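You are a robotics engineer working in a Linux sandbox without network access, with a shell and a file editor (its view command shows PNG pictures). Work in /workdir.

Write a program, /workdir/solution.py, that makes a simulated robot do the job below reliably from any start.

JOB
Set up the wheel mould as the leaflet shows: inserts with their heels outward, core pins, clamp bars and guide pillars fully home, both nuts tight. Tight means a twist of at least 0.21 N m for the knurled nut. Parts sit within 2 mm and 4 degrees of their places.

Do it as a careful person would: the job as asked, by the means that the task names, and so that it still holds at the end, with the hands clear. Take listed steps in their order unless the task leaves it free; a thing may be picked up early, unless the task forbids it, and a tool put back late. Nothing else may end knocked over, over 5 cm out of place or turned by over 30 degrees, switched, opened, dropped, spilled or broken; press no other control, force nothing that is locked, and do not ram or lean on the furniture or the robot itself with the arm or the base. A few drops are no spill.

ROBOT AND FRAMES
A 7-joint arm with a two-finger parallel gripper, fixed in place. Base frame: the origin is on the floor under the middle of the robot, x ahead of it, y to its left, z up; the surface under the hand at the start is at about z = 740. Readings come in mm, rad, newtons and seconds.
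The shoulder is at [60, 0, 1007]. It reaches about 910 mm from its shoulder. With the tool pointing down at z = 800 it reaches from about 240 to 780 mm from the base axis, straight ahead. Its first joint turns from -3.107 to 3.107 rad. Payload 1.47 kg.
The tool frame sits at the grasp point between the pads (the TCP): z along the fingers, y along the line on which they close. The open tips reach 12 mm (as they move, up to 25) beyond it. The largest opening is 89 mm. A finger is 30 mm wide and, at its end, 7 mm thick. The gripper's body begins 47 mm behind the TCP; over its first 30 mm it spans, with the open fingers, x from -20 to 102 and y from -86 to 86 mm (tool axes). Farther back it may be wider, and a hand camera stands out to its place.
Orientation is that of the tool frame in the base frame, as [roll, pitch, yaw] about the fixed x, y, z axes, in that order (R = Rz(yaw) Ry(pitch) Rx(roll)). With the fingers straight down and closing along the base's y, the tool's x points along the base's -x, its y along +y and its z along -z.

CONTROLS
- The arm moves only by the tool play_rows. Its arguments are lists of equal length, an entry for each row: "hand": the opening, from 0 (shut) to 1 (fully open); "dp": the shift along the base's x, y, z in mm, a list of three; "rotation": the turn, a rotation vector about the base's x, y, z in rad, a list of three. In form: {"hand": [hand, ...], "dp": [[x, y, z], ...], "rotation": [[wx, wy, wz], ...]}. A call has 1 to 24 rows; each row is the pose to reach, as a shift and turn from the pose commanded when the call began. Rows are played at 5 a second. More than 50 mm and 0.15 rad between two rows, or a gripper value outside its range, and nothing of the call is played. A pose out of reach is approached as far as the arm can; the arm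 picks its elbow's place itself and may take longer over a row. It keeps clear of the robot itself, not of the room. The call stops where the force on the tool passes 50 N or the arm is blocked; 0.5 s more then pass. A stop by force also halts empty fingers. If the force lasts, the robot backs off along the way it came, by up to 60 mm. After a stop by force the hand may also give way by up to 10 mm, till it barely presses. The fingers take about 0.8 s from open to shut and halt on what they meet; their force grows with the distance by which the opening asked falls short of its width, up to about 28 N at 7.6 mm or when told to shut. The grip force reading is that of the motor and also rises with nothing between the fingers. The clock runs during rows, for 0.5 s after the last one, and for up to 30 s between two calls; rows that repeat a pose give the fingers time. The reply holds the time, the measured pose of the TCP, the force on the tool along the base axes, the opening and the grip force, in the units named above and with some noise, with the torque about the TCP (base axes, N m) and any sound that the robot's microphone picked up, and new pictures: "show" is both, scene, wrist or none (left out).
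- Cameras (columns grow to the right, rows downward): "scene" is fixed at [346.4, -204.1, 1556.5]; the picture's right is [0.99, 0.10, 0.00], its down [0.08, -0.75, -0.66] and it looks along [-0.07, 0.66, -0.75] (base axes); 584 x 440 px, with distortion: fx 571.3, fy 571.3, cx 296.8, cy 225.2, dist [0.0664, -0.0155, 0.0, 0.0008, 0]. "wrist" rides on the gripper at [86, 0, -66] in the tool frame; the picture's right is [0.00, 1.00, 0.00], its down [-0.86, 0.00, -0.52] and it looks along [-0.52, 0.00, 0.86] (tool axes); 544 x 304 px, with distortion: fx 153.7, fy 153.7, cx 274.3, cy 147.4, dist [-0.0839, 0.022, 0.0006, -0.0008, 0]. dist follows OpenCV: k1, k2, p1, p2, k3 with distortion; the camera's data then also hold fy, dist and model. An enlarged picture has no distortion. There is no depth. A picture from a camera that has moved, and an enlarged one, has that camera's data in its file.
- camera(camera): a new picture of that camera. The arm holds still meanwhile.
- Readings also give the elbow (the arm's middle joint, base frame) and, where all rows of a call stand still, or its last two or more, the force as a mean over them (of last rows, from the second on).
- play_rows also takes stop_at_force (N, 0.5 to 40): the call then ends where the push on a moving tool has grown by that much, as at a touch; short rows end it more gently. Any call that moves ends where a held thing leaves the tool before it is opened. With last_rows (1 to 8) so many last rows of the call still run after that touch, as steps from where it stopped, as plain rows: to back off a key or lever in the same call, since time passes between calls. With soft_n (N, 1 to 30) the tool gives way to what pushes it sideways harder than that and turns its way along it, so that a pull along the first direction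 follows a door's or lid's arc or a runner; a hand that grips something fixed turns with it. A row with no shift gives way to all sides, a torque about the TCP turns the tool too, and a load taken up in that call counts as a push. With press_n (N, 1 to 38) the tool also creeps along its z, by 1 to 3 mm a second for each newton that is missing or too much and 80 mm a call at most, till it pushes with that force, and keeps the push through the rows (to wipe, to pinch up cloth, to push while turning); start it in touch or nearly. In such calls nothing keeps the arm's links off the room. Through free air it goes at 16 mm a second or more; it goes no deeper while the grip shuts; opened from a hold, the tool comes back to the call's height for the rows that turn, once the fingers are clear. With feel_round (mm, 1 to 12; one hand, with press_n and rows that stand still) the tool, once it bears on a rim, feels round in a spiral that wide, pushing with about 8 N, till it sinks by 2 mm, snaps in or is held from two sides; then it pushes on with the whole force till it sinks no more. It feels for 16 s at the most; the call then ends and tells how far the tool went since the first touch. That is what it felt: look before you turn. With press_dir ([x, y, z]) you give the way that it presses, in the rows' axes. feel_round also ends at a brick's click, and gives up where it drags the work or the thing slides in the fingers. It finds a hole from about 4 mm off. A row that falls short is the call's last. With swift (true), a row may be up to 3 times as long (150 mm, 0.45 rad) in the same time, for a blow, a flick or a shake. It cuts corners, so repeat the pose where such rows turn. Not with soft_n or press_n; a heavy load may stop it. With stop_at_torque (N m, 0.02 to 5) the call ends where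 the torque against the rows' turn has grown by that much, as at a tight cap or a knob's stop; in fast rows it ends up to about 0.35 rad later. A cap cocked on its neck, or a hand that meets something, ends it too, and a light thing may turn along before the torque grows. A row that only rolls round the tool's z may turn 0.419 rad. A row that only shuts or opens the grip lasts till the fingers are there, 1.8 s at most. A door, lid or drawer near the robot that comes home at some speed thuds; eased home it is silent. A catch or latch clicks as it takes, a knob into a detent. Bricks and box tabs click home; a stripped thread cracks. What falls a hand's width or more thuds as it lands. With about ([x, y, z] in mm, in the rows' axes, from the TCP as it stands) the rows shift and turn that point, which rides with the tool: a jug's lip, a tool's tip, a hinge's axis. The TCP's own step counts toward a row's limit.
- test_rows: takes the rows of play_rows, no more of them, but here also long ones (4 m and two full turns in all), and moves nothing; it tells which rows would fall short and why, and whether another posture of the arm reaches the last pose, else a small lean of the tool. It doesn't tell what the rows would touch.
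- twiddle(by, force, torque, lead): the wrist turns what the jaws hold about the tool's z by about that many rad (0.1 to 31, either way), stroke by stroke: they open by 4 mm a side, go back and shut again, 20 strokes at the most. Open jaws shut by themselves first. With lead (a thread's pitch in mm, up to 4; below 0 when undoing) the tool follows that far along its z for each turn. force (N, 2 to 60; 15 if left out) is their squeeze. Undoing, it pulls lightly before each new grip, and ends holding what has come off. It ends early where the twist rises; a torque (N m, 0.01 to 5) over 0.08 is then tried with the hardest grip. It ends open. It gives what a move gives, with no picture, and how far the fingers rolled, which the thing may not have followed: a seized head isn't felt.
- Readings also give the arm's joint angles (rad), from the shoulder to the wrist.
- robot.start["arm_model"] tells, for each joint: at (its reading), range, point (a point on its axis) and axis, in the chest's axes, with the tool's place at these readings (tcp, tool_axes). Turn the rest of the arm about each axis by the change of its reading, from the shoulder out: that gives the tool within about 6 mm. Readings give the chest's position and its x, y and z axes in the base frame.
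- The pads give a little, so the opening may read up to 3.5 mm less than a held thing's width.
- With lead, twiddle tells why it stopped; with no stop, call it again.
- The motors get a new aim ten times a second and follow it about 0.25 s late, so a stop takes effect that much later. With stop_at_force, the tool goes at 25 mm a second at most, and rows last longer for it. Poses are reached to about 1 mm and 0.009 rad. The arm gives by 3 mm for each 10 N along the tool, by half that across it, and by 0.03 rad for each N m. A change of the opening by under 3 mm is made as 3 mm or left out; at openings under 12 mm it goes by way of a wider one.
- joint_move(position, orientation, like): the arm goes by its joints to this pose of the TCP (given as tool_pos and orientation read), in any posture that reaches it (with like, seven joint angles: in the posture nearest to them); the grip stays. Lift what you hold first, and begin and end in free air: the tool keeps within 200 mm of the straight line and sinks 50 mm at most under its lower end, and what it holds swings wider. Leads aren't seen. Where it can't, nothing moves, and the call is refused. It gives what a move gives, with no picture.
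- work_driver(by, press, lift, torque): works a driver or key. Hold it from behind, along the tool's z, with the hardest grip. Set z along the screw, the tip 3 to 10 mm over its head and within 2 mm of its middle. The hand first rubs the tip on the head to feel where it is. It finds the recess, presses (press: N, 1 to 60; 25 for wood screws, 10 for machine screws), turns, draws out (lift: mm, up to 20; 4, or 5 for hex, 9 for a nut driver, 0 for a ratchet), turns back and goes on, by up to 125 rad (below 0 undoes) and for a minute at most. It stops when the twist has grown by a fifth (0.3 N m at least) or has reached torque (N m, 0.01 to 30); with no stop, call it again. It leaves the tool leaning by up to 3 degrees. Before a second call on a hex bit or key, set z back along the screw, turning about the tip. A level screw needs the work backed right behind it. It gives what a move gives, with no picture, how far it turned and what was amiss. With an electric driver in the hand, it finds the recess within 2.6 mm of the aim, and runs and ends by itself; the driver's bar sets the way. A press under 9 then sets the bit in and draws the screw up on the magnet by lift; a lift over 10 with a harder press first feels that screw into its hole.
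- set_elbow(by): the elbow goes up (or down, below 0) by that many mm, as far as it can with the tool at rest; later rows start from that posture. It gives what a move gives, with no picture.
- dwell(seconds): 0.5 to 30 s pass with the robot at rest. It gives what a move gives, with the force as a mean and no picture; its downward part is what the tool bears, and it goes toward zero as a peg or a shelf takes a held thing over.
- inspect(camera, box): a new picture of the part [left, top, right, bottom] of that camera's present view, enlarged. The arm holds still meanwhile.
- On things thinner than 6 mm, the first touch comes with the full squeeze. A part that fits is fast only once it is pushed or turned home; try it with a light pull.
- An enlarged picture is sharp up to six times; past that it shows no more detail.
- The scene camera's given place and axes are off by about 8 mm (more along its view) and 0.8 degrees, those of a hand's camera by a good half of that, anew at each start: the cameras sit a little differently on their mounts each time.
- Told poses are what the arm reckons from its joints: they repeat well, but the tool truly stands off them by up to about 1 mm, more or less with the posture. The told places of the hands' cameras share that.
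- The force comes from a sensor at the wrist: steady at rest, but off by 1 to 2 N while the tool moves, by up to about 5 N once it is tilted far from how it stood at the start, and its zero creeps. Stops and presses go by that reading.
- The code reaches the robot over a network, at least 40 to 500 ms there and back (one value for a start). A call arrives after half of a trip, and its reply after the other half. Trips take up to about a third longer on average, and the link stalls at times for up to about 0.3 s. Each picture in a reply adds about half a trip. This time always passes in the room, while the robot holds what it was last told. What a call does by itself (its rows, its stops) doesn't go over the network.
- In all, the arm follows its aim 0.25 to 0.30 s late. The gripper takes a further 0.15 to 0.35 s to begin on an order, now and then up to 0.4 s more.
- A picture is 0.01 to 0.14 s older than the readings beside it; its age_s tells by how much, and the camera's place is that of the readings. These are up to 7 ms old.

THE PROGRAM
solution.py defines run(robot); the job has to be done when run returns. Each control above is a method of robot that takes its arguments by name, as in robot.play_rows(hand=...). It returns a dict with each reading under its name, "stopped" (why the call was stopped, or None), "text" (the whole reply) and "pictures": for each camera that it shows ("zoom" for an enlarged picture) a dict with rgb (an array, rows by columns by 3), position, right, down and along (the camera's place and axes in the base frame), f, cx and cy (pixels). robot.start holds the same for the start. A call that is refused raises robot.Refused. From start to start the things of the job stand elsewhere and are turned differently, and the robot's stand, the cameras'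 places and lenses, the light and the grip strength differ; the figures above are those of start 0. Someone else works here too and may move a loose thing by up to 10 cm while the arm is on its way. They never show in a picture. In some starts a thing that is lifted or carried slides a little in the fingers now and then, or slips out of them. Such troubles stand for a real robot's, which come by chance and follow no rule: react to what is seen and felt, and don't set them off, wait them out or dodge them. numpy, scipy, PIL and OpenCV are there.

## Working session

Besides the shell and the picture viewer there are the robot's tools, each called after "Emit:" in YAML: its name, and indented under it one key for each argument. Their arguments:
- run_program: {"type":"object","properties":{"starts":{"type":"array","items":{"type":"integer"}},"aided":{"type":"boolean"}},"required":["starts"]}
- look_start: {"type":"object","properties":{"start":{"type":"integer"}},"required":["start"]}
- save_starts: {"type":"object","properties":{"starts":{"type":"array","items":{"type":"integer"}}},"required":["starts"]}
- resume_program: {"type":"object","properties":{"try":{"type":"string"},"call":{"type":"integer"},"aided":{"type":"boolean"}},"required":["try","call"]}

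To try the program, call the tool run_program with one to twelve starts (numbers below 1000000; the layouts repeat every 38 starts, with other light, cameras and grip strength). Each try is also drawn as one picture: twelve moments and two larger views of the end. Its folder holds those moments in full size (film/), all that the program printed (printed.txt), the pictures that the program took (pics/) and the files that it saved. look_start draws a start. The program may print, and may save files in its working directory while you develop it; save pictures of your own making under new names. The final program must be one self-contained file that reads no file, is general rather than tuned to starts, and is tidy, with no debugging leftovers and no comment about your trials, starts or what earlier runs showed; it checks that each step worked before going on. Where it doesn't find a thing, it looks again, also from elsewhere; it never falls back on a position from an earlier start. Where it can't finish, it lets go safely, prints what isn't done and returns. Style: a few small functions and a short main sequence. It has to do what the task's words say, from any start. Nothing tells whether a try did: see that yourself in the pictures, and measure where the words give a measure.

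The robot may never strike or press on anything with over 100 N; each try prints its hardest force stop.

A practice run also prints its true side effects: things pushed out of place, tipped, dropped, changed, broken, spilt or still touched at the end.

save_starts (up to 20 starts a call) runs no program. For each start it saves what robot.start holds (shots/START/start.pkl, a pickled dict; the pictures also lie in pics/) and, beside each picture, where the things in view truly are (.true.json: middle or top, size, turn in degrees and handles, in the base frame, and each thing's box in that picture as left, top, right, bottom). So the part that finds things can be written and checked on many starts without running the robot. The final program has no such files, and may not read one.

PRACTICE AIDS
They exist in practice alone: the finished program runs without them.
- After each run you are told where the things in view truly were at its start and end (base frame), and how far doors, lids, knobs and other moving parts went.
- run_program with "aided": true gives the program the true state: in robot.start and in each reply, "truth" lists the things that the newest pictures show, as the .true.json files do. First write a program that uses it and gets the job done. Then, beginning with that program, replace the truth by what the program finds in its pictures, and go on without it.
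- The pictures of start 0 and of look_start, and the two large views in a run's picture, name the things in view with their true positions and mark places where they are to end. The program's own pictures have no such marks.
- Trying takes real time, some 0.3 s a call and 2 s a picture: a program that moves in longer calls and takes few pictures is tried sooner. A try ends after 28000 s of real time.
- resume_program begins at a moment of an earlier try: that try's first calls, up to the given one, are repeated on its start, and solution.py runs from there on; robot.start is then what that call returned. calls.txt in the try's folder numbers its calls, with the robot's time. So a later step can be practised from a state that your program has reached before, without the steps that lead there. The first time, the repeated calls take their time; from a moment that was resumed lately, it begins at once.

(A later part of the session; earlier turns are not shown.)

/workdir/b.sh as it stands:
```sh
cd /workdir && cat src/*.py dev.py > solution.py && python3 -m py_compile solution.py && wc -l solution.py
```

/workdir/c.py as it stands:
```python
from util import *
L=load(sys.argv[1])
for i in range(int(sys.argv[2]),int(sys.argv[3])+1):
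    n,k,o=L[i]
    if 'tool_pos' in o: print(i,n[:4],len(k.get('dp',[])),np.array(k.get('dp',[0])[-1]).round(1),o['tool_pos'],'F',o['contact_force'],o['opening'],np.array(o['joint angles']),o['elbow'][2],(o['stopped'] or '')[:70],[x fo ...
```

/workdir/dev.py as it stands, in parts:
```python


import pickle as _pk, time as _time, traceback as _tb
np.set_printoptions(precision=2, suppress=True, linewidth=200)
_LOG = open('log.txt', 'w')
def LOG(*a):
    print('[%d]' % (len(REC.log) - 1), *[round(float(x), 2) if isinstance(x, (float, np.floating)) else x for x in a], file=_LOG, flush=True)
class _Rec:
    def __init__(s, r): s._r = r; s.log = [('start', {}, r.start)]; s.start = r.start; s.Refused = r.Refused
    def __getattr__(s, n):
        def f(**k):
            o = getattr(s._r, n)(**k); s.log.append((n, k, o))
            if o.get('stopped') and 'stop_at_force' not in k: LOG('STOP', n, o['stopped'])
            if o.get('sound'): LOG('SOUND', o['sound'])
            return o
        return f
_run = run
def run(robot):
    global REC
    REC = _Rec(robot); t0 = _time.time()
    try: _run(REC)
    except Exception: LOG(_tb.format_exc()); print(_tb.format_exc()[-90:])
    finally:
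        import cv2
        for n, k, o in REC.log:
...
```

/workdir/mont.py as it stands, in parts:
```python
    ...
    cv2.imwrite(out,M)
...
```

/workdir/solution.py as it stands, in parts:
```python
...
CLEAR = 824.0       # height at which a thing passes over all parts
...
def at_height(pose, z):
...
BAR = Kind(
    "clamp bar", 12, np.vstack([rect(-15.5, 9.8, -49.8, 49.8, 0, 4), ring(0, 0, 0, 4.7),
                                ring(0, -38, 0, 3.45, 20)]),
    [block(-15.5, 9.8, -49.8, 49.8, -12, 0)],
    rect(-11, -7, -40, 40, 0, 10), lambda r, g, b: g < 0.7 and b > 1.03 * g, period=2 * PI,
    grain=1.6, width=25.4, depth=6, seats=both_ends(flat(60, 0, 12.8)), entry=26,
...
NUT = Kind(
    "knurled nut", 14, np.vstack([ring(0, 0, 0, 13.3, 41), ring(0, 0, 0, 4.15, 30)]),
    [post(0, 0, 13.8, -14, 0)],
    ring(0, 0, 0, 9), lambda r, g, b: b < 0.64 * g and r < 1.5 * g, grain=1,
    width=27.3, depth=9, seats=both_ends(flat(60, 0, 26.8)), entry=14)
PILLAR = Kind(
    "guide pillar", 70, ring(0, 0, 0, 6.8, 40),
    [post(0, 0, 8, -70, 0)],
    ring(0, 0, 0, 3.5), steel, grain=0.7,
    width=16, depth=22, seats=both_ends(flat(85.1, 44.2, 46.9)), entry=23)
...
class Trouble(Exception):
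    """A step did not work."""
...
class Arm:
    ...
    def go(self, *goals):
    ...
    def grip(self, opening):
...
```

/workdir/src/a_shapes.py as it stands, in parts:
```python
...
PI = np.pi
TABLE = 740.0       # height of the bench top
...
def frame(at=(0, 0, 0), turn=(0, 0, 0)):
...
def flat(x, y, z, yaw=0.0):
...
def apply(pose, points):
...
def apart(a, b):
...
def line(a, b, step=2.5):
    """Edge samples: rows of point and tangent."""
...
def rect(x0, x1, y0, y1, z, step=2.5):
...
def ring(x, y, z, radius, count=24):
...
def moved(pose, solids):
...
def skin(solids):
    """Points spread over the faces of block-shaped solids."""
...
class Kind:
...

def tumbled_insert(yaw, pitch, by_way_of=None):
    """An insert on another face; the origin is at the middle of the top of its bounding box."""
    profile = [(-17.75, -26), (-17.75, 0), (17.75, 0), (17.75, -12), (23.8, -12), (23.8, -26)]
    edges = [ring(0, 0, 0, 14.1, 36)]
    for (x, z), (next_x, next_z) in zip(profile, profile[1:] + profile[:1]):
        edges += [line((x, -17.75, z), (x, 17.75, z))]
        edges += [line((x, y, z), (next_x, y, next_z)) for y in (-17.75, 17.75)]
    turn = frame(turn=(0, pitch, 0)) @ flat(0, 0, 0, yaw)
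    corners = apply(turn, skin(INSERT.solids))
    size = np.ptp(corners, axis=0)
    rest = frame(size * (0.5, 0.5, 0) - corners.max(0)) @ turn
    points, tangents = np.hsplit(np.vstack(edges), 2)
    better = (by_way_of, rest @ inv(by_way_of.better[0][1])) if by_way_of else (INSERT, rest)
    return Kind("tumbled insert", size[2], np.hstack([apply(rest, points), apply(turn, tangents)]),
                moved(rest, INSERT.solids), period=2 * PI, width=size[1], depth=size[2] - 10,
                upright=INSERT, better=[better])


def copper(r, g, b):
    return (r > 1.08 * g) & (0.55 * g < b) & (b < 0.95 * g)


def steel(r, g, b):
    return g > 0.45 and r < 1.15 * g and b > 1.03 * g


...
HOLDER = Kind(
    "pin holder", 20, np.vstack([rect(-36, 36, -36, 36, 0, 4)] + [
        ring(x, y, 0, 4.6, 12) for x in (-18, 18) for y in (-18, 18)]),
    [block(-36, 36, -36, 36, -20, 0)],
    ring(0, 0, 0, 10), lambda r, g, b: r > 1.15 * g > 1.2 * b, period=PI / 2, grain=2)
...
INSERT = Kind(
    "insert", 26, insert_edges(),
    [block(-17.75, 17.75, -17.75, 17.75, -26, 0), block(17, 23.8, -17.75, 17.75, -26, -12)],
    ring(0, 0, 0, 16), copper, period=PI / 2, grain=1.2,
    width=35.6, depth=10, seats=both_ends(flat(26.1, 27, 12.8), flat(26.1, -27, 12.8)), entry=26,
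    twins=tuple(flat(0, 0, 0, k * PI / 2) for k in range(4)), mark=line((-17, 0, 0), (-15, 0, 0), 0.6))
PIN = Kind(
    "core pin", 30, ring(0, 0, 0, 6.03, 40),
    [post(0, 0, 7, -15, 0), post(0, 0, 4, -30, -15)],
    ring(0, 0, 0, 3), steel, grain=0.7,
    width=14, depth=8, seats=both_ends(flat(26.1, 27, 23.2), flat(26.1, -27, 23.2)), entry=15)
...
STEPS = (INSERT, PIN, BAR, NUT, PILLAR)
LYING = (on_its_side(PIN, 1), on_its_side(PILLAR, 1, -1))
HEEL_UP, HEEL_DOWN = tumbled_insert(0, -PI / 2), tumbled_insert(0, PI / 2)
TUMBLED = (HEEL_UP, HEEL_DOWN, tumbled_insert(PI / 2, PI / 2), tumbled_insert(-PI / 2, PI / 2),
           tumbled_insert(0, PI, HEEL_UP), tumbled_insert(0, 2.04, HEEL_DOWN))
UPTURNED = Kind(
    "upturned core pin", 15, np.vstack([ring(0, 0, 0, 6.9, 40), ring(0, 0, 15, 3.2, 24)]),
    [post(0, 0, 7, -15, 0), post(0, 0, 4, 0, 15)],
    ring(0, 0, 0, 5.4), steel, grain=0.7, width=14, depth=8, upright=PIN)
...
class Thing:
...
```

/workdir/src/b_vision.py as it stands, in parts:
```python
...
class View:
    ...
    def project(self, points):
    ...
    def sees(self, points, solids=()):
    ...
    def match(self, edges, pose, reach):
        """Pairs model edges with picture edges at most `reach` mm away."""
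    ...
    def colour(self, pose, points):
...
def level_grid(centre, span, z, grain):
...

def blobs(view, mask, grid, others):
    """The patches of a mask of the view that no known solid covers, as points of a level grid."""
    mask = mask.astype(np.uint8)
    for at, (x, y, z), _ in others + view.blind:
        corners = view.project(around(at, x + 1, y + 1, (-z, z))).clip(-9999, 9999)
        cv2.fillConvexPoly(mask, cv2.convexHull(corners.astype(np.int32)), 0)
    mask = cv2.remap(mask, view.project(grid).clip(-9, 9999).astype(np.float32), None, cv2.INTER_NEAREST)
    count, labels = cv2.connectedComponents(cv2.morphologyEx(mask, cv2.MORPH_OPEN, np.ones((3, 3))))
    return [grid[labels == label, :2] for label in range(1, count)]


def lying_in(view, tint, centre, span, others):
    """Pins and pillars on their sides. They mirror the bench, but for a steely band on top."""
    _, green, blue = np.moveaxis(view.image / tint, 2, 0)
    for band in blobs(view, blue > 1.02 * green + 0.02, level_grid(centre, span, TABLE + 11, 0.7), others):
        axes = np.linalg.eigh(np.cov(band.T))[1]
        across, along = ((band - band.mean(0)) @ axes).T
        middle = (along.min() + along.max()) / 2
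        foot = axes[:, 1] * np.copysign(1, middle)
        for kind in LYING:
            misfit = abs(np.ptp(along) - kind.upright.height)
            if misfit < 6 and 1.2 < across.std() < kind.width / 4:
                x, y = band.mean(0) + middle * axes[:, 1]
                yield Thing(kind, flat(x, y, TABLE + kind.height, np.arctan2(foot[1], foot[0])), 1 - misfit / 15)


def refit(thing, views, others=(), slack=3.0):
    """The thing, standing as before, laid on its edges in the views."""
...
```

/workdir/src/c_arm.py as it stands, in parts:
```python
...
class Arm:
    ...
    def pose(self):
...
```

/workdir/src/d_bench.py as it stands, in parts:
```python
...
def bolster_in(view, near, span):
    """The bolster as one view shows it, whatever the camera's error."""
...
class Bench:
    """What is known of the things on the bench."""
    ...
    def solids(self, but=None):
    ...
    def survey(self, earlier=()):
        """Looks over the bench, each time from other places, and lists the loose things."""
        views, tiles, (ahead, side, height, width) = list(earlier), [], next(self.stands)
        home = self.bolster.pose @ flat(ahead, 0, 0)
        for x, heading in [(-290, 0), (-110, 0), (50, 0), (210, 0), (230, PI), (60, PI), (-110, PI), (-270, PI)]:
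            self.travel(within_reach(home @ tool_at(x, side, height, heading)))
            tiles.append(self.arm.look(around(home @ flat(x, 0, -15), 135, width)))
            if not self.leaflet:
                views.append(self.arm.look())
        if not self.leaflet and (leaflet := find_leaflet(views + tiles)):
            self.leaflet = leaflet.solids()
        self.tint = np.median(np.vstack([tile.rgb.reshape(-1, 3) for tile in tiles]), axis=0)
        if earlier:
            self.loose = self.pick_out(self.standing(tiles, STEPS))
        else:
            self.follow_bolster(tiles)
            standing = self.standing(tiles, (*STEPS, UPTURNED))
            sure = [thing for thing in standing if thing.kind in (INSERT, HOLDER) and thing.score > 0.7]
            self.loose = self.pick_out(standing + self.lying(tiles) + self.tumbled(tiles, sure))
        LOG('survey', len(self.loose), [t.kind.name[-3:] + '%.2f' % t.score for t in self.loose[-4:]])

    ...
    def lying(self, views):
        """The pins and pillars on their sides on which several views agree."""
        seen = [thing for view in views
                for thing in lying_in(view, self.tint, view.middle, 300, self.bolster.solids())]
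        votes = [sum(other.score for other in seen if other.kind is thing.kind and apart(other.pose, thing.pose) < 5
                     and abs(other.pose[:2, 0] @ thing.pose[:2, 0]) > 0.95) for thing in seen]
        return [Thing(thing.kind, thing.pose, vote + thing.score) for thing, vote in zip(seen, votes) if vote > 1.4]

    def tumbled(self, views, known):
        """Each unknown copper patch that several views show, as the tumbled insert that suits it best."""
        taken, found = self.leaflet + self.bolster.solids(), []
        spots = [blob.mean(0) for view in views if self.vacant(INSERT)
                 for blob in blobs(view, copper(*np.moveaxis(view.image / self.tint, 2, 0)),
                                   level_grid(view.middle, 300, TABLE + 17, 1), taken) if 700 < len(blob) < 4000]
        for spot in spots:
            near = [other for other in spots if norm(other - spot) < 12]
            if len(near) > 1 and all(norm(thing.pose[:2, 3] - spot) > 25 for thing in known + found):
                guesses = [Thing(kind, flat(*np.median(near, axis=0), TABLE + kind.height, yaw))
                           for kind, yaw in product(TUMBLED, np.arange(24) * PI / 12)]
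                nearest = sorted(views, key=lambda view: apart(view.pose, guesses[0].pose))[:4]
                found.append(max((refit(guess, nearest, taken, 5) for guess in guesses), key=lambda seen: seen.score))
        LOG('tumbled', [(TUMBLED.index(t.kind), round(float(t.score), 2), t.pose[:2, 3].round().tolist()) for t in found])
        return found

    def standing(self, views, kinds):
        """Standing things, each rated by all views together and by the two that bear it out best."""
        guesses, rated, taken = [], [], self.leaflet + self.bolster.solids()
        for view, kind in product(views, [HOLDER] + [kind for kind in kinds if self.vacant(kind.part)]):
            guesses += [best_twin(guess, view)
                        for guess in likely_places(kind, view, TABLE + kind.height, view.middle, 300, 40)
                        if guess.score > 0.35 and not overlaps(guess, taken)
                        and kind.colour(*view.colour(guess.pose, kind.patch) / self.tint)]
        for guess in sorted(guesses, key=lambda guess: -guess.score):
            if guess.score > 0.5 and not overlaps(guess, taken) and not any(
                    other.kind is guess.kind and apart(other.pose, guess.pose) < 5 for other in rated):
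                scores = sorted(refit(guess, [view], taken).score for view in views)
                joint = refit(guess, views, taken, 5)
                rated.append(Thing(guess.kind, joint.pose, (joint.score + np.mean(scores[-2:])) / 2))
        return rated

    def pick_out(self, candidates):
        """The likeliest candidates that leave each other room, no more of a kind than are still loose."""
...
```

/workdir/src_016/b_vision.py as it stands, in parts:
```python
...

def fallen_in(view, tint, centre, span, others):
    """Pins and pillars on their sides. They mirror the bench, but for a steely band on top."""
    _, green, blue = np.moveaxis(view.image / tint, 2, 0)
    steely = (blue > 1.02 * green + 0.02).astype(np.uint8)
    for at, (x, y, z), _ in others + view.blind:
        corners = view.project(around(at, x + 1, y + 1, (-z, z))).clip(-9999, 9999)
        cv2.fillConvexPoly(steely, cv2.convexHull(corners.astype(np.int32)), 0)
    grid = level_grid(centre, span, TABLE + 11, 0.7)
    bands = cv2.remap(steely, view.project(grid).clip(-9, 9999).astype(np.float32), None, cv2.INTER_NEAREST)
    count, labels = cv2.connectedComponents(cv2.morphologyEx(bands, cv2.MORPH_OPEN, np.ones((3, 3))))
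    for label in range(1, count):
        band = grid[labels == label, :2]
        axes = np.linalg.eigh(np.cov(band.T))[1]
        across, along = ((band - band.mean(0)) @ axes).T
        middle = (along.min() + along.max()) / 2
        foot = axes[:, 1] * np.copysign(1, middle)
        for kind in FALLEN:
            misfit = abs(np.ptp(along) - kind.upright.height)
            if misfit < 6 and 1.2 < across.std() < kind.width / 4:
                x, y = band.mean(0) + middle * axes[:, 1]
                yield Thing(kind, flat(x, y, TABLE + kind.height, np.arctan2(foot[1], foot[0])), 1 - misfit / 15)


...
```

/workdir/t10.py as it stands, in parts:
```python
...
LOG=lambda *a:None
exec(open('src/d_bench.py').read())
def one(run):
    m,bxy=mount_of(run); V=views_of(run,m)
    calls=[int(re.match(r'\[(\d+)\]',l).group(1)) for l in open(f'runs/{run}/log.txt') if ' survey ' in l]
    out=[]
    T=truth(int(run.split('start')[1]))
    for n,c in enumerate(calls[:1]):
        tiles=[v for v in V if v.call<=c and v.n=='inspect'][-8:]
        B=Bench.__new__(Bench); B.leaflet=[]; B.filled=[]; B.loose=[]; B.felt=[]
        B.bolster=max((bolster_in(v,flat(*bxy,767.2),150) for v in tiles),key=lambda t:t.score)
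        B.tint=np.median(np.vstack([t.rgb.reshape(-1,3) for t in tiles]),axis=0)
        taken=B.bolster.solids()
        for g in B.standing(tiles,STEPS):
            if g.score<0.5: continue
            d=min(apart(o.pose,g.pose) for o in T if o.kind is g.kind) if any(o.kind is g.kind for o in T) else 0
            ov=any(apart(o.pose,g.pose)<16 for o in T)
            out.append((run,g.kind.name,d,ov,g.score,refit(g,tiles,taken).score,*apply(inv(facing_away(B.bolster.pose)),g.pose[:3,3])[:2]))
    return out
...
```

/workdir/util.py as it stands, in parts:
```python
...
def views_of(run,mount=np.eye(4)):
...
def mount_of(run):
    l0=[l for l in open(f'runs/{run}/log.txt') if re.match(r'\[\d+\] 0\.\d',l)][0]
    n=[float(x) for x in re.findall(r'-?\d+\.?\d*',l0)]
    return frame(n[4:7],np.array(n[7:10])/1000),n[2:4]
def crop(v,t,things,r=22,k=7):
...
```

```bash
cd /workdir && for s in 18 3 5 8 10; do echo == $s; grep -E "GRASP t|TROUB|tumbled \[|DROP|AGAIN|STOP p.*(force|block)" runs/018_start$s/log.txt | cut -c1-130; done; echo == 0;  grep -E "GRASP|TROUB|tumbled \[|DROP|AGAIN|aside|set |sight" runs/018_start0/log.txt | cut -c1-130 | head -90
```

```text
== 18
[48] DROP 0
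[60] TROUBLE deliberate drop 0.0
[69] TROUBLE row 1 steps farther than a row can; nothing moved 88.9
[93] tumbled []
[104] DROP 3
[110] TROUBLE deliberate drop 0.0
[131] tumbled [(4, 0.37, [509.0, 352.0])]
[162] DROP 2
[163] TROUBLE the arm was stopped in row 6: the held thing left the tool 0.0
[185] tumbled []
[273] TROUBLE the fingers met something beside the insert 43.3
[297] tumbled []
== 3
[50] DROP 1
[56] TROUBLE deliberate drop 0.0
[83] tumbled [(2, 0.88, [319.0, 272.0])]
[175] GRASP tumbled insert 9.22 False [318.44 271.76] 1.56 0.0 15.21
[201] TROUBLE the tumbled insert is not where it was 48.5
[221] tumbled [(2, 0.81, [322.0, 260.0])]
[231] GRASP tumbled insert 17.32 False [323.38 258.98] -1.35 0.96 36.88
[262] DROP 2
[275] TROUBLE deliberate drop 0.0
[308] tumbled []
[319] DROP 0
[330] TROUBLE deliberate drop 0.0
[362] tumbled [(1, 0.5, [369.0, 445.0])]
== 5
[48] DROP 1
[52] TROUBLE the arm fell short of its aim 36.0
[81] tumbled []
[92] DROP 2
[104] TROUBLE deliberate drop 0.0
[113] TROUBLE row 1 steps farther than a row can; nothing moved 88.5
[137] tumbled []
[148] DROP 0
[157] STOP play_rows stopped in row 4: the force on the tool passed its limit at 50 N (the readings are from after the stop); the 
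[157] TROUBLE the arm was stopped in row 4: the force on the tool passed its limit at 50 N (the readings are from after the stop) 
[191] tumbled []
[199] TROUBLE the insert is not where it was 42.8
[218] tumbled []
== 8
[49] DROP 1
[55] TROUBLE deliberate drop 0.0
[78] tumbled []
[89] DROP 2
[101] TROUBLE deliberate drop 0.0
[110] TROUBLE row 1 steps farther than a row can; nothing moved 88.9
[134] tumbled [(1, 0.32, [543.0, 389.0])]
[145] DROP 0
[156] TROUBLE deliberate drop 0.0
[165] TROUBLE row 1 steps farther than a row can; nothing moved 88.9
[190] tumbled []
== 10
[51] DROP 0
[63] TROUBLE deliberate drop 0.0
[96] tumbled []
[108] DROP 3
[114] TROUBLE deliberate drop 0.0
[136] tumbled [(2, 0.85, [579.0, 378.0])]
[177] TROUBLE the insert is not where it was 42.8
[196] tumbled [(2, 0.6, [579.0, 378.0])]
[256] GRASP tumbled insert 9.68 False [578.66 377.81] -0.64 0.0 16.03
[275] GRASP tumbled insert 17.41 False [529.81 370.13] -1.18 0.61 10.93
== 0
[43] sight 0.9 [ 0.09 -0.05] -0.0
[44] GRASP insert 17.58 True [136.4  670.85] -0.84 0.0 29.31
[48] sight 0.0 [0. 0.] 0.0
[48] TROUBLE the insert is not where it was 42.5
[69] tumbled []
[72] sight 0.92 [0.1  0.06] 0.0
[73] GRASP insert 17.41 True [217.52 623.22] -1.18 0.0 20.44
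[77] sight 0.79 [-0.18  0.14] 0.0
[80] DROP 1
[86] TROUBLE deliberate drop 0.0
[109] tumbled []
[112] sight 0.92 [ 0.48 -0.57] -0.0
[113] GRASP insert 17.81 True [ 96.07 625.74] -0.37 0.0 67.14
[117] sight 0.9 [-0.16 -0.27] -0.0
[120] DROP 2
[131] TROUBLE deliberate drop 0.0
[140] TROUBLE row 1 steps farther than a row can; nothing moved 88.5
[166] tumbled []
[189] sight 0.82 [0.26 0.19] -0.0
[190] GRASP insert 9.43 True [178.52 504.97] 0.53 0.0 1.69
[194] sight 0.8 [ 0.15 -0.29] -0.0
[197] DROP 0
[207] TROUBLE the arm fell short of its aim 36.0
[207] aside [-240.45  -84.76] 0.06 0.0
[218] set True 0.42
[240] tumbled []
[263] sight 0.84 [0.66 0.14] 0.0
[264] GRASP insert 17.97 True [ 87.08 527.94] 0.05 0.0 25.98
[268] sight 0.83 [ 0.05 -0.89] 0.0
[291] sight 0.93 [ 0.5  -0.15] 0.0
[292] GRASP insert 9.19 True [ 55.56 421.99] -1.01 0.0 1.69
[296] sight 0.93 [-0.19 -0.26] -0.0
[319] sight 0.83 [ 0.28 -0.19] -0.0
[320] GRASP insert 8.59 False [210.57 700.34] -0.82 0.2 87.28
[324] sight 0.9 [-0.26  0.19] -0.01
[327] aside [-254.63  -42.  ] 0.08 0.2
[333] set True 0.07
[339] sight 0.93 [0.2  0.76] -0.01
[340] GRASP insert 17.96 True [107.34 567.43] 0.08 0.0 60.31
[344] sight 0.82 [-0.23 -0.72] -0.0
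[363] TROUBLE no insert is to be seen 42.8
[383] tumbled [(4, 0.36, [473.0, 316.0])]
[387] TROUBLE no insert is to be seen 42.5
[409] tumbled []
[413] TROUBLE no insert is to be seen 42.5
[432] tumbled []
[436] TROUBLE no insert is to be seen 42.8
[436] AGAIN no insert is to be seen
[436] TROUBLE no insert is to be seen 42.8
[458] tumbled [(4, 0.36, [472.0, 316.0])]
[462] TROUBLE no insert is to be seen 42.8
[484] tumbled []
[488] TROUBLE no insert is to be seen 42.5
[507] tumbled []
[511] TROUBLE no insert is to be seen 43.2
[533] tumbled [(4, 0.31, [472.0, 316.0])]
[537] TROUBLE no insert is to be seen 42.5
[559] tumbled []
[563] TROUBLE no insert is to be seen 42.8
[582] tumbled []
[586] TROUBLE no insert is to be seen 42.8
[608] tumbled [(3, 0.34, [472.0, 317.0])]
[612] TROUBLE no insert is to be seen 42.0
[634] tumbled []
[638] TROUBLE no insert is to be seen 43.2
[657] tumbled []
[661] TROUBLE no insert is to be seen 42.5
[681] tumbled [(4, 0.35, [472.0, 316.0])]
```

```bash
cd /workdir && sed -n '/^\[60\]/,/^\[75\]/p' runs/018_start18/log.txt | head -8 | cut -c1-200; python3 c.py 018_start18 60 71; echo; sed -n '/^\[175\]/,/^\[221\]/p' runs/018_start3/log.txt | cut -c1-150; echo; sed -n '/^\[26[0-9]\]/,/^\[273\] TR/p' runs/018_start18/log.txt | cut -c1-150; python3 c.py 018_start18 271 274; cat > t8.py <<'EOF'
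from util import *
run,p='018_start0',(8,622)
m,_=mount_of(run); V=[v for v in views_of(run,m) if 363<v.call<440]
t=Thing(PIN,flat(*p,758))
tint=np.median(np.vstack([t.rgb.reshape(-1,3) for t in V[:8]]),axis=0)
V=[v for v in V if v.sees(t.pose[None,:3,3])[0]][:6]
a=np.hstack([crop(v,t,[],r=33,k=3) for v in V])
for v in V:
    mask=copper(*np.moveaxis(v.image/tint,2,0)); print(v.colour(t.pose,np.zeros((1,3)))/tint,[(len(b),b.mean(0).round().tolist()) for b in blobs(v,mask,level_grid(v.middle,300,TABLE+17,1),[]) if norm(b.mean(0)-p)<60])
    v.rgb=np.dstack([mask*255]*3).astype(np.uint8)
cv2.imwrite('v/a.png',np.vstack([a,np.hstack([crop(v,t,[],r=33,k=3) for v in V])]))
EOF
python3 t8.py
```

```text
[60] TROUBLE deliberate drop 0.0
[66] joint_move -0.23 -0.1 -0.69 [ 1.32 -0.25 -0.03  2.23 -0.01  1.16  0.01]
[69] TROUBLE row 1 steps farther than a row can; nothing moved 88.9
[74] joint_move 0.19 2.41 -1.43 [ 1.29 -0.38  0.37  2.44 -0.5   0.97  1.58]
[93] follow 0.97 [-0.44  0.13 -2.01]
[93] tumbled []
[93] survey 15 ['pin0.83', 'pin0.82', 'nut0.78', 'bar0.76']
[96] sight 0.93 [ 0.58 -0.41] -0.0
60 play 2 [0. 0. 0.] [232.9, 593.4, 839.6] F [0.9, -0.3, 0.0] 0.0 [ 1.48  0.64 -0.23  2.29 -0.09 -0.83  0.18] 1211.0  []
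61 play 2 [0. 0. 0.] [232.9, 593.4, 839.6] F [0.9, -0.2, 0.0] 42.5 [ 1.48  0.64 -0.23  2.29 -0.09 -0.83  0.18] 1211.0  []
62 play 4 [ 0.   0.  60.3] [233.4, 593.1, 900.6] F [0.8, 0.0, 0.1] 42.5 [ 1.48  0.45 -0.23  2.34 -0.1  -0.69  0.15] 1249.1  []
63 play 2 [0. 0. 0.] [233.3, 593.2, 900.5] F [0.8, 0.0, 0.1] 88.9 [ 1.48  0.45 -0.23  2.34 -0.1  -0.69  0.15] 1249.1  []
64 play 3 [ 0.   0.  89.7] [232.3, 592.7, 989.7] F [0.5, -0.1, 0.1] 88.9 [ 1.48  0.2  -0.23  2.34 -0.11 -0.45  0.12] 1284.1  []
65 play 12 [ -60.7 -209.     0.1] [172.5, 384.1, 990.5] F [0.5, -0.1, 0.2] 88.9 [ 1.46 -0.25 -0.16  2.23 -0.04  1.16  0.04] 1303.8  []
66 join 0 0 [172.6, 384.1, 990.4] F [0.0, -0.1, 0.0] 88.9 [ 1.32 -0.25 -0.03  2.23 -0.01  1.16  0.01] 1304.1  []
67 play 10 [ 60.6 209.1  -0.4] [232.8, 592.7, 989.9] F [0.9, -0.1, -0.3] 88.9 [ 1.28  0.19  0.01  2.35  0.   -0.43 -0.  ] 1284.9  []
68 play 5 [  0.2   0.2 -89.6] [232.9, 593.1, 899.6] F [0.9, 0.0, 0.1] 88.9 [ 1.27  0.44  0.02  2.34  0.01 -0.69 -0.01] 1249.1  []
69 play 24 [-170.9   13.2   60. ] [144.2, 599.8, 930.6] F [0.1, 0.0, 0.1] 88.9 [ 1.62  1.14  0.19  0.48  2.41 -1.43 -1.71] 1082.9  ['out of reach, approached as far as the arm can']
70 play 3 [0. 0. 0.] [144.3, 599.8, 930.6] F [0.2, 0.0, 0.0] 88.9 [ 1.62  1.14  0.19  0.48  2.41 -1.43 -1.71] 1083.1  []
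71 play 2 [0. 0. 0.] [144.3, 599.8, 930.5] F [0.1, -0.1, 0.1] 88.9 [ 1.62  1.14  0.19  0.48  2.41 -1.43 -1.71] 1083.1  []

[175] GRASP tumbled insert 9.22 False [318.44 271.76] 1.56 0.0 15.21
[180] sight 0.63 [ 0.91 -0.88] 0.0
[183] aside [-189.36 -150.81] -1.33 0.0
[189] set True 0.0
[195] elbow 1.28
[198] joint_move 1.28 -0.86 1.17 [ 0.55 -0.16  0.74  2.31 -0.85  1.33  2.17]
[201] sight 0.51 [ 1.61 -0.29] 0.01
[201] TROUBLE the tumbled insert is not where it was 48.5
[204] elbow 0.8
[221] follow 0.93 [ 1.19 -0.   -5.1 ]

[261] SEATED insert 2 0.95 [-0.69 -0.01  0.4 ] 0.7
[265] elbow -0.31
[266] sight 0.82 [ 0.93 -1.35] -0.01
[267] GRASP insert 7.99 False [222.27 762.49] -0.51 0.35 71.93
[271] sight 0.86 [-0.5   0.05] -0.0
[273] TROUBLE the fingers met something beside the insert 43.3
272 play 3 [ -0.5  -0.1 -18.1] [219.6, 759.6, 798.8] F [-0.2, -0.3, 0.2] 42.9 [ 1.51  1.15 -0.22  0.87  0.01  0.85  0.58] 1080.9  []
273 play 10 [ -0.1   0.  -21.9] [219.0, 760.5, 781.5] F [-0.3, -1.7, 4.3] 43.3 [ 1.51  1.18 -0.23  0.85  0.01  0.83  0.6 ] 1071.0  []
274 play 6 [  0.   0. 123.] [219.0, 759.6, 900.6] F [0.1, -0.4, -0.2] 42.9 [ 1.5   1.06 -0.21  0.73 -0.    1.06  0.57] 1106.1  []
[1.36 1.25 1.03] [(4973, [-21.0, 631.0])]
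[1.36 1.06 0.8 ] [(203, [-14.0, 607.0]), (1123, [6.0, 620.0]), (163, [-36.0, 636.0]), (12, [-5.0, 643.0])]
[1.36 1.36 1.22] [(1916, [-5.0, 616.0])]
[1.31 0.94 0.72] [(9096, [-33.0, 642.0])]
[1.36 1.04 0.78] [(1465, [8.0, 624.0])]
[1.11 0.72 0.51] [(8697, [-36.0, 648.0]), (9, [-49.0, 620.0])]
```

View /workdir/v/a.png

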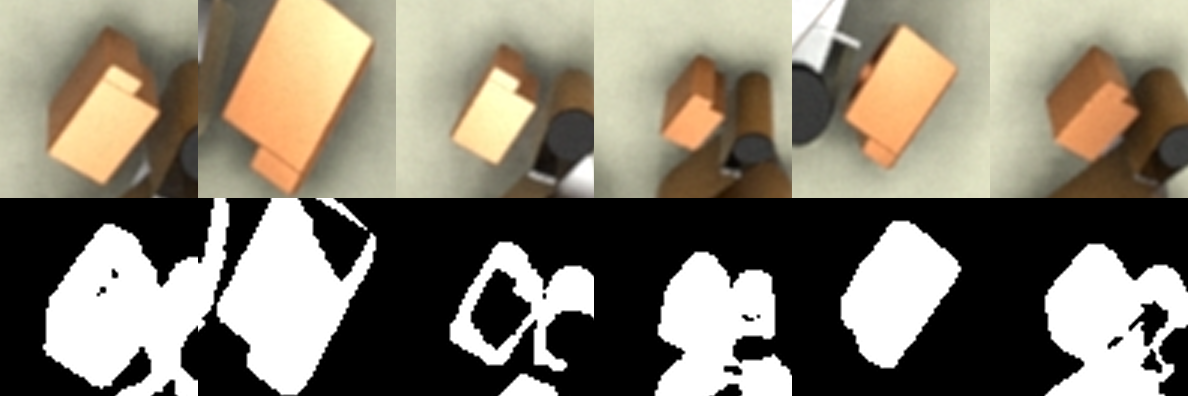

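```bash
cd /workdir && sed -n '/^\[297\] sur/,/^\[31[0-9]\] aside/p' runs/018_start18/log.txt | cut -c1-150; grep -E "GRASP|sight|TROUB" runs/018_start10/log.txt | sed -n '9,14p' | cut -c1-120;  cat > t8.py <<'EOF'
from util import *
ims=[]
for run,c,k,p in (('018_start3',180,2,(319.3,271)),('018_start3',201,2,(322,260)),('018_start10',256,2,(578.7,377.8)),('018_start18',271,None,(222,762.5))):
    m,_=mount_of(run); v=[v for v in views_of(run,m) if v.call in(c,c-1) and v.n=='inspect'][0]
    K=TUMBLED[k] if k else INSERT
    t=max((refit(Thing(K,flat(*p,TABLE+K.height,y)),[v]) for y in np.arange(36)*PI/18),key=lambda t:t.score); print(t.score,t.pose[:2,3])
    im=cv2.resize(v.rgb[...,::-1],None,fx=1.2,fy=1.2); P=apply(t.pose,t.kind.edges[:,:3]); P=P[v.sees(P,t.solids())]
    for u in v.project(P): cv2.circle(im,tuple(np.round((u+.5)*1.2-.5).astype(int).tolist()),1,(255,0,0),-1)
    ims.append(cv2.resize(im,(652,365)))
cv2.imwrite('v/a.png',np.vstack([np.hstack(ims[:2]),np.hstack(ims[2:])]))
EOF
python3 t8.py
```

```text
[297] survey 13 ['pin0.85', 'pin0.85', 'nut0.80', 'bar0.77']
[300] sight 0.98 [ 0.86 -0.11] 0.0
[301] GRASP insert -16.27 False [259.53 726.21] -0.47 0.35 -2.28
[305] sight 0.97 [-0.3  -0.06] -0.0
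[308] aside [-183.83   14.41] -0.77 0.35
[312] hand insert 0.97 [-0.53 -0.25 -0.02] [ 0.   -0.6  -0.06] 35.9
[314] set True -0.16
[320] sight 0.97 [0.05 0.28] -0.0
[321] GRASP insert 17.6 True [233.39 593.06] 0.8 0.0 19.59
[325] sight 0.93 [-0.04 -0.46] 0.0
[331] hand insert 0.91 [-0.21 -0.32  0.09] [-0.09 -0.02  0.08] 35.9
[332] bolster 0.7 [ 0.41 -0.09]
[335] hand insert 0.95 [-0.21  0.3  -0.13] [-0.15 -0.13  0.15] 35.9
[336] bolster 0.82 [ 0.46 -0.12]
[340] over [0.23 0.34 0.04] [ 0.   -0.   -0.16]
[341] down False [0.08 0.34 0.04]
[344] SEATED insert 3 0.95 [ 0.44 -0.28  0.35] 0.73
[348] sight 0.93 [ 0.89 -0.27] 0.0
[349] GRASP insert 7.24 False [221.81 763.16] -0.52 0.5 64.52
[353] sight 0.99 [-0.18 -0.02] -0.0
[356] aside [-183.79   14.87] 1.35 0.5
[359] elbow 0.27
[361] hand insert 0.98 [-0.51  0.04 -0.7 ] [ 0.64 -0.1   0.15] 35.9
[363] set True 0.47
[369] sight 0.98 [0.54 0.74] 0.01
[370] GRASP insert 17.33 True [234.35 592.76] 1.34 0.0 40.89
[374] sight 0.96 [ 0.01 -0.63] -0.0
[381] hand insert 0.97 [-0.47 -0.23 -0.37] [-0.04  0.22 -0.12] 35.9
[382] bolster 0.8 [-1.5   0.07]
[385] hand insert 0.93 [ 0.5  -0.07 -0.28] [ 0.14 -0.49 -0.05] 35.9
[386] bolster 0.75 [-0.18  0.33]
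[390] over [0.34 0.29 0.05] [0.   0.   0.03]
[391] down True [ 0.03 -0.71 13.55]
[392] hand insert 0.93 [-0.08  0.09  0.21] [ 0.17 -0.14 -0.05] 35.9
[393] STOP play_rows stopped in row 4: it sank and bears again, or is held from two sides; the commanded pose is now the measured one
[393] feel : it sank and bears again, or is held from t [-0.15 -0.07  0.35] [0.9, -1.3, -1.4]
[395] down False [-0.    0.    0.03]
[398] SEATED insert 0 0.93 [ 0.07 -0.15  0.44] 0.67
[139] sight 0.98 [ 0.02 -0.12] 0.01
[140] GRASP insert 17.38 True [421.13 235.03] 1.24 0.0 40.9
[144] sight 0.96 [0.03 0.09] 0.0
[172] sight 0.95 [-0.33  0.01] 0.0
[173] GRASP insert 17.38 True [437.39 112.77] -1.24 0.0 19.5
[177] sight 0.0 [0. 0.] 0.0
0.6494845360824743 [319.21 270.9 ]
0.7666666666666667 [323.27 259.2 ]
0.8211920529801324 [578.66 377.81]
0.8699186991869918 [221.78 762.52]
```

View /workdir/v/a.png

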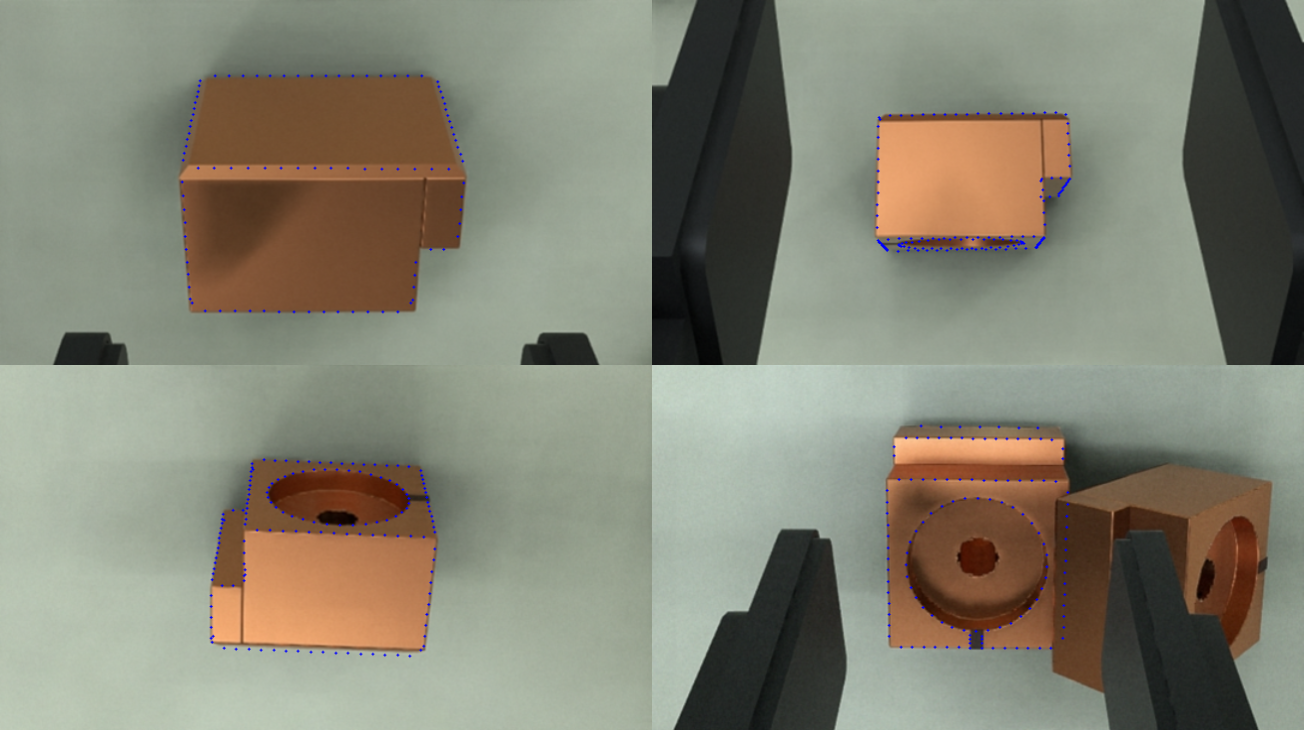

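```bash
cd /workdir && cat > ed.py <<'EOF'
def sub(p,*pairs):
    s=open('src/'+p).read()
    for a,b in pairs:
        if isinstance(a,tuple): a=s[s.index(a[0]):s.index(a[1])]
        assert s.count(a)==1,(p,a,s.count(a))
        s=s.replace(a,b)
    open('src/'+p,'w').write(s)
EOF
python3 - <<'EOF'
from ed import sub
sub('a_shapes.py',
 (('def tumbled_insert(','def steel('),'''def tumbled_insert(yaw, pitch, by_way_of=None):
    """An insert on another face; the origin is at the middle of the top of its bounding box."""
    profile = [(-17.75, -24.5), (-17.75, 0), (17.75, 0), (17.75, -12), (23.8, -12), (23.8, -24.5)]
    edges = [ring(0, 0, 0, 14.1, 36), rect(-16.25, 22.3, -16.25, 16.25, -26)]
    for (x, z), (next_x, next_z) in zip(profile, profile[1:] + profile[:1]):
        edges += [line((x, -17.75, z), (x, 17.75, z))]
        edges += [line((x, y, z), (next_x, y, next_z)) for y in (-17.75, 17.75)]
    turn = frame(turn=(0, pitch, 0)) @ flat(0, 0, 0, yaw)
    corners = apply(turn, skin(INSERT.solids))
    size = np.ptp(corners, axis=0)
    rest = frame(size * (0.5, 0.5, 0) - corners.max(0)) @ turn
    points, tangents = np.hsplit(np.vstack(edges), 2)
    better = (by_way_of, rest @ inv(by_way_of.better[0][1])) if by_way_of else (INSERT, rest)
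    return Kind("tumbled insert", size[2], np.hstack([apply(rest, points), apply(turn, tangents)]).round(3),
                moved(rest, INSERT.solids), ring(0, 0, 0, 8), copper, period=2 * PI, grain=1.6,
                width=size[1], depth=size[2] - 10, upright=INSERT, better=[better])


def copper(r, g, b):
    return r > 1.08 * g and 0.55 * g < b < 0.95 * g


'''),
 (('HEEL_UP, HEEL_DOWN =','UPTURNED = Kind('),'''HEEL_UP = tumbled_insert(0, -PI / 2)
TUMBLED = (HEEL_UP, tumbled_insert(PI / 2, PI / 2), tumbled_insert(-PI / 2, PI / 2), tumbled_insert(0, PI, HEEL_UP))
'''))
old=open('src_016/b_vision.py').read()
old=old[old.index('def fallen_in('):old.index('        axes = np.linalg.eigh')].replace('fallen_in','lying_in')
sub('b_vision.py',(('def blobs(','        axes = np.linalg.eigh'),old))
sub('d_bench.py',
 (('    def tumbled(self','    def standing(self'),''),
 (('            standing = self.standing(',"        LOG('survey'"),'''            self.loose = self.pick_out(self.lying(tiles) + self.standing(tiles, (*STEPS, UPTURNED, *TUMBLED)))
'''))
EOF
cat > t9.py <<'EOF'
from util import *
LOG=lambda *a:None
exec(open('src/d_bench.py').read())
for arg in sys.argv[1:]:
  run,*sel=arg.split(',')
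  m,bxy=mount_of(run); V=views_of(run,m)
  calls=[int(re.match(r'\[(\d+)\]',l).group(1)) for l in open(f'runs/{run}/log.txt') if ' survey ' in l]
  for c in [calls[int(i)] for i in sel]:
    tiles=[v for v in V if v.call<=c and v.n=='inspect'][-8:]
    B=Bench.__new__(Bench); B.leaflet=[]; B.filled=[]; B.loose=[]; B.felt=[]
    B.bolster=max((bolster_in(v,flat(*bxy,767.2),150) for v in tiles),key=lambda t:t.score)
    B.tint=np.median(np.vstack([t.rgb.reshape(-1,3) for t in tiles]),axis=0)
    t0=time.time(); cs=[t for t in B.standing(tiles,(INSERT,*TUMBLED)) if t.kind is not HOLDER and t.score>0.55]; print(run,c,'time',round(time.time()-t0,1))
    cs.sort(key=lambda t:-t.score)
    while cs:
        g=[t for t in cs if apart(t.pose,cs[0].pose)<25]; print('    ',cs[0].pose[:2,3].round(),[('U' if t.kind is INSERT else str(TUMBLED.index(t.kind)))+':%.2f'%t.score for t in g[:5]]); cs=[t for t in cs if t not in g]
EOF
export OMP_NUM_THREADS=1 OPENBLAS_NUM_THREADS=1; (python3 t9.py 018_start18,1,2,3,4 018_start0,3,5,6,7 > /tmp/a.txt &  python3 t9.py 017_start18,1,2,3 018_start3,1,2 018_start10,2,3 > /tmp/b.txt; wait); cat /tmp/a.txt /tmp/b.txt; sed -i "s/,2,(/,1,(/g" t8.py; python3 t8.py
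```

```text
018_start18 93 time 33.1
     [248. 620.] ['U:0.96', '3:0.62', '2:0.59']
     [224. 761.] ['U:0.91', '3:0.59']
     [ 97. 463.] ['U:0.86', '3:0.62']
     [225. 394.] ['U:0.85', '3:0.64', '3:0.59']
     [500. 331.] ['1:0.62', '1:0.56']
     [521. 310.] ['2:0.57']
018_start18 131 time 27.4
     [ 97. 463.] ['U:0.86']
     [225. 394.] ['U:0.80', '3:0.57']
     [221. 764.] ['U:0.69']
018_start18 185 time 30.1
     [225. 394.] ['U:0.90', '3:0.61', '2:0.56', '1:0.55']
     [ 84. 464.] ['U:0.87', '3:0.63']
     [221. 764.] ['U:0.72', '3:0.61']
018_start18 297 time 36.5
     [221. 763.] ['U:0.94', '3:0.60']
     [259. 726.] ['U:0.90', '3:0.60']
     [500. 331.] ['1:0.61', '1:0.58', '1:0.57']
     [521. 309.] ['2:0.56']
018_start0 166 time 32.4
     [178. 505.] ['U:0.90', '3:0.58']
     [ 55. 422.] ['U:0.87']
     [  7. 622.] ['1:0.78', '2:0.58']
     [210. 701.] ['U:0.76', '3:0.62']
018_start0 383 time 26.0
     [  6. 622.] ['1:0.73', '2:0.61']
018_start0 409 time 24.7
     [  7. 622.] ['1:0.77', '2:0.56']
018_start0 432 time 27.8
     [  6. 622.] ['1:0.69', '2:0.59']
     [468. 290.] ['1:0.56']
017_start18 164 time 26.7
     [253. 762.] ['0:0.85', '2:0.67']
017_start18 193 time 28.7
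     [253. 762.] ['0:0.78', '2:0.65', '0:0.60']
     [500. 330.] ['1:0.61', '1:0.57', '2:0.56']
017_start18 216 time 25.3
     [253. 762.] ['0:0.80']
018_start3 83 time 32.4
     [435. 222.] ['U:0.90', '3:0.63']
     [319. 272.] ['1:0.89', '2:0.70', '2:0.61']
     [316. 375.] ['U:0.88']
     [555. 299.] ['U:0.84']
018_start3 221 time 30.7
     [323. 260.] ['1:0.73']
     [ 716. -123.] ['2:0.58', '1:0.58', '3:0.56']
018_start10 136 time 41.5
     [579. 378.] ['1:0.90', '2:0.67', '0:0.57']
     [744.  77.] ['U:0.90', '3:0.58']
     [421. 235.] ['U:0.87', '3:0.57']
     [438. 113.] ['U:0.84', '3:0.61']
018_start10 196 time 29.9
     [744.  77.] ['U:0.88']
     [579. 378.] ['1:0.85', '2:0.66', '0:0.61']
     [510.  72.] ['U:0.84']
0.680327868852459 [319.66 271.25]
0.8475609756097561 [323.45 259.11]
0.9272727272727272 [578.66 377.81]
0.8699186991869918 [221.78 762.52]
```

```bash
cd /workdir && cat > exp.py <<'EOF'

_take = take
_rng = np.random.default_rng(int(_time.time() * 1000) % 100000)
DROPS = {INSERT: 2, PIN: 1, BAR: 2, NUT: 2, PILLAR: 1}
def take(bench, grasp):
    _take(bench, grasp)
    arm, kind = bench.arm, grasp.thing.kind
    if DROPS.get(kind):
        DROPS[kind] -= 1
        arm.go(at_height(arm.aim, CLEAR + grasp.hang))
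        arm.go(arm.aim @ frame(turn=(*_rng.normal(0, 0.2 if kind is INSERT else 0.1, 2), 0)))
        arm.grip(60); arm.grip(0)
        raise Trouble('deliberate drop')
_fit_all = fit_all
def fit_all(bench, kind):
    try: _fit_all(bench, kind)
    except Trouble as e:
        LOG('GAVE UP', kind.name, e); print('gave up', kind.name)
        if kind in (INSERT, BAR): raise
EOF
sh b.sh && cat exp.py >> solution.py
```

```text
1330 solution.py
```

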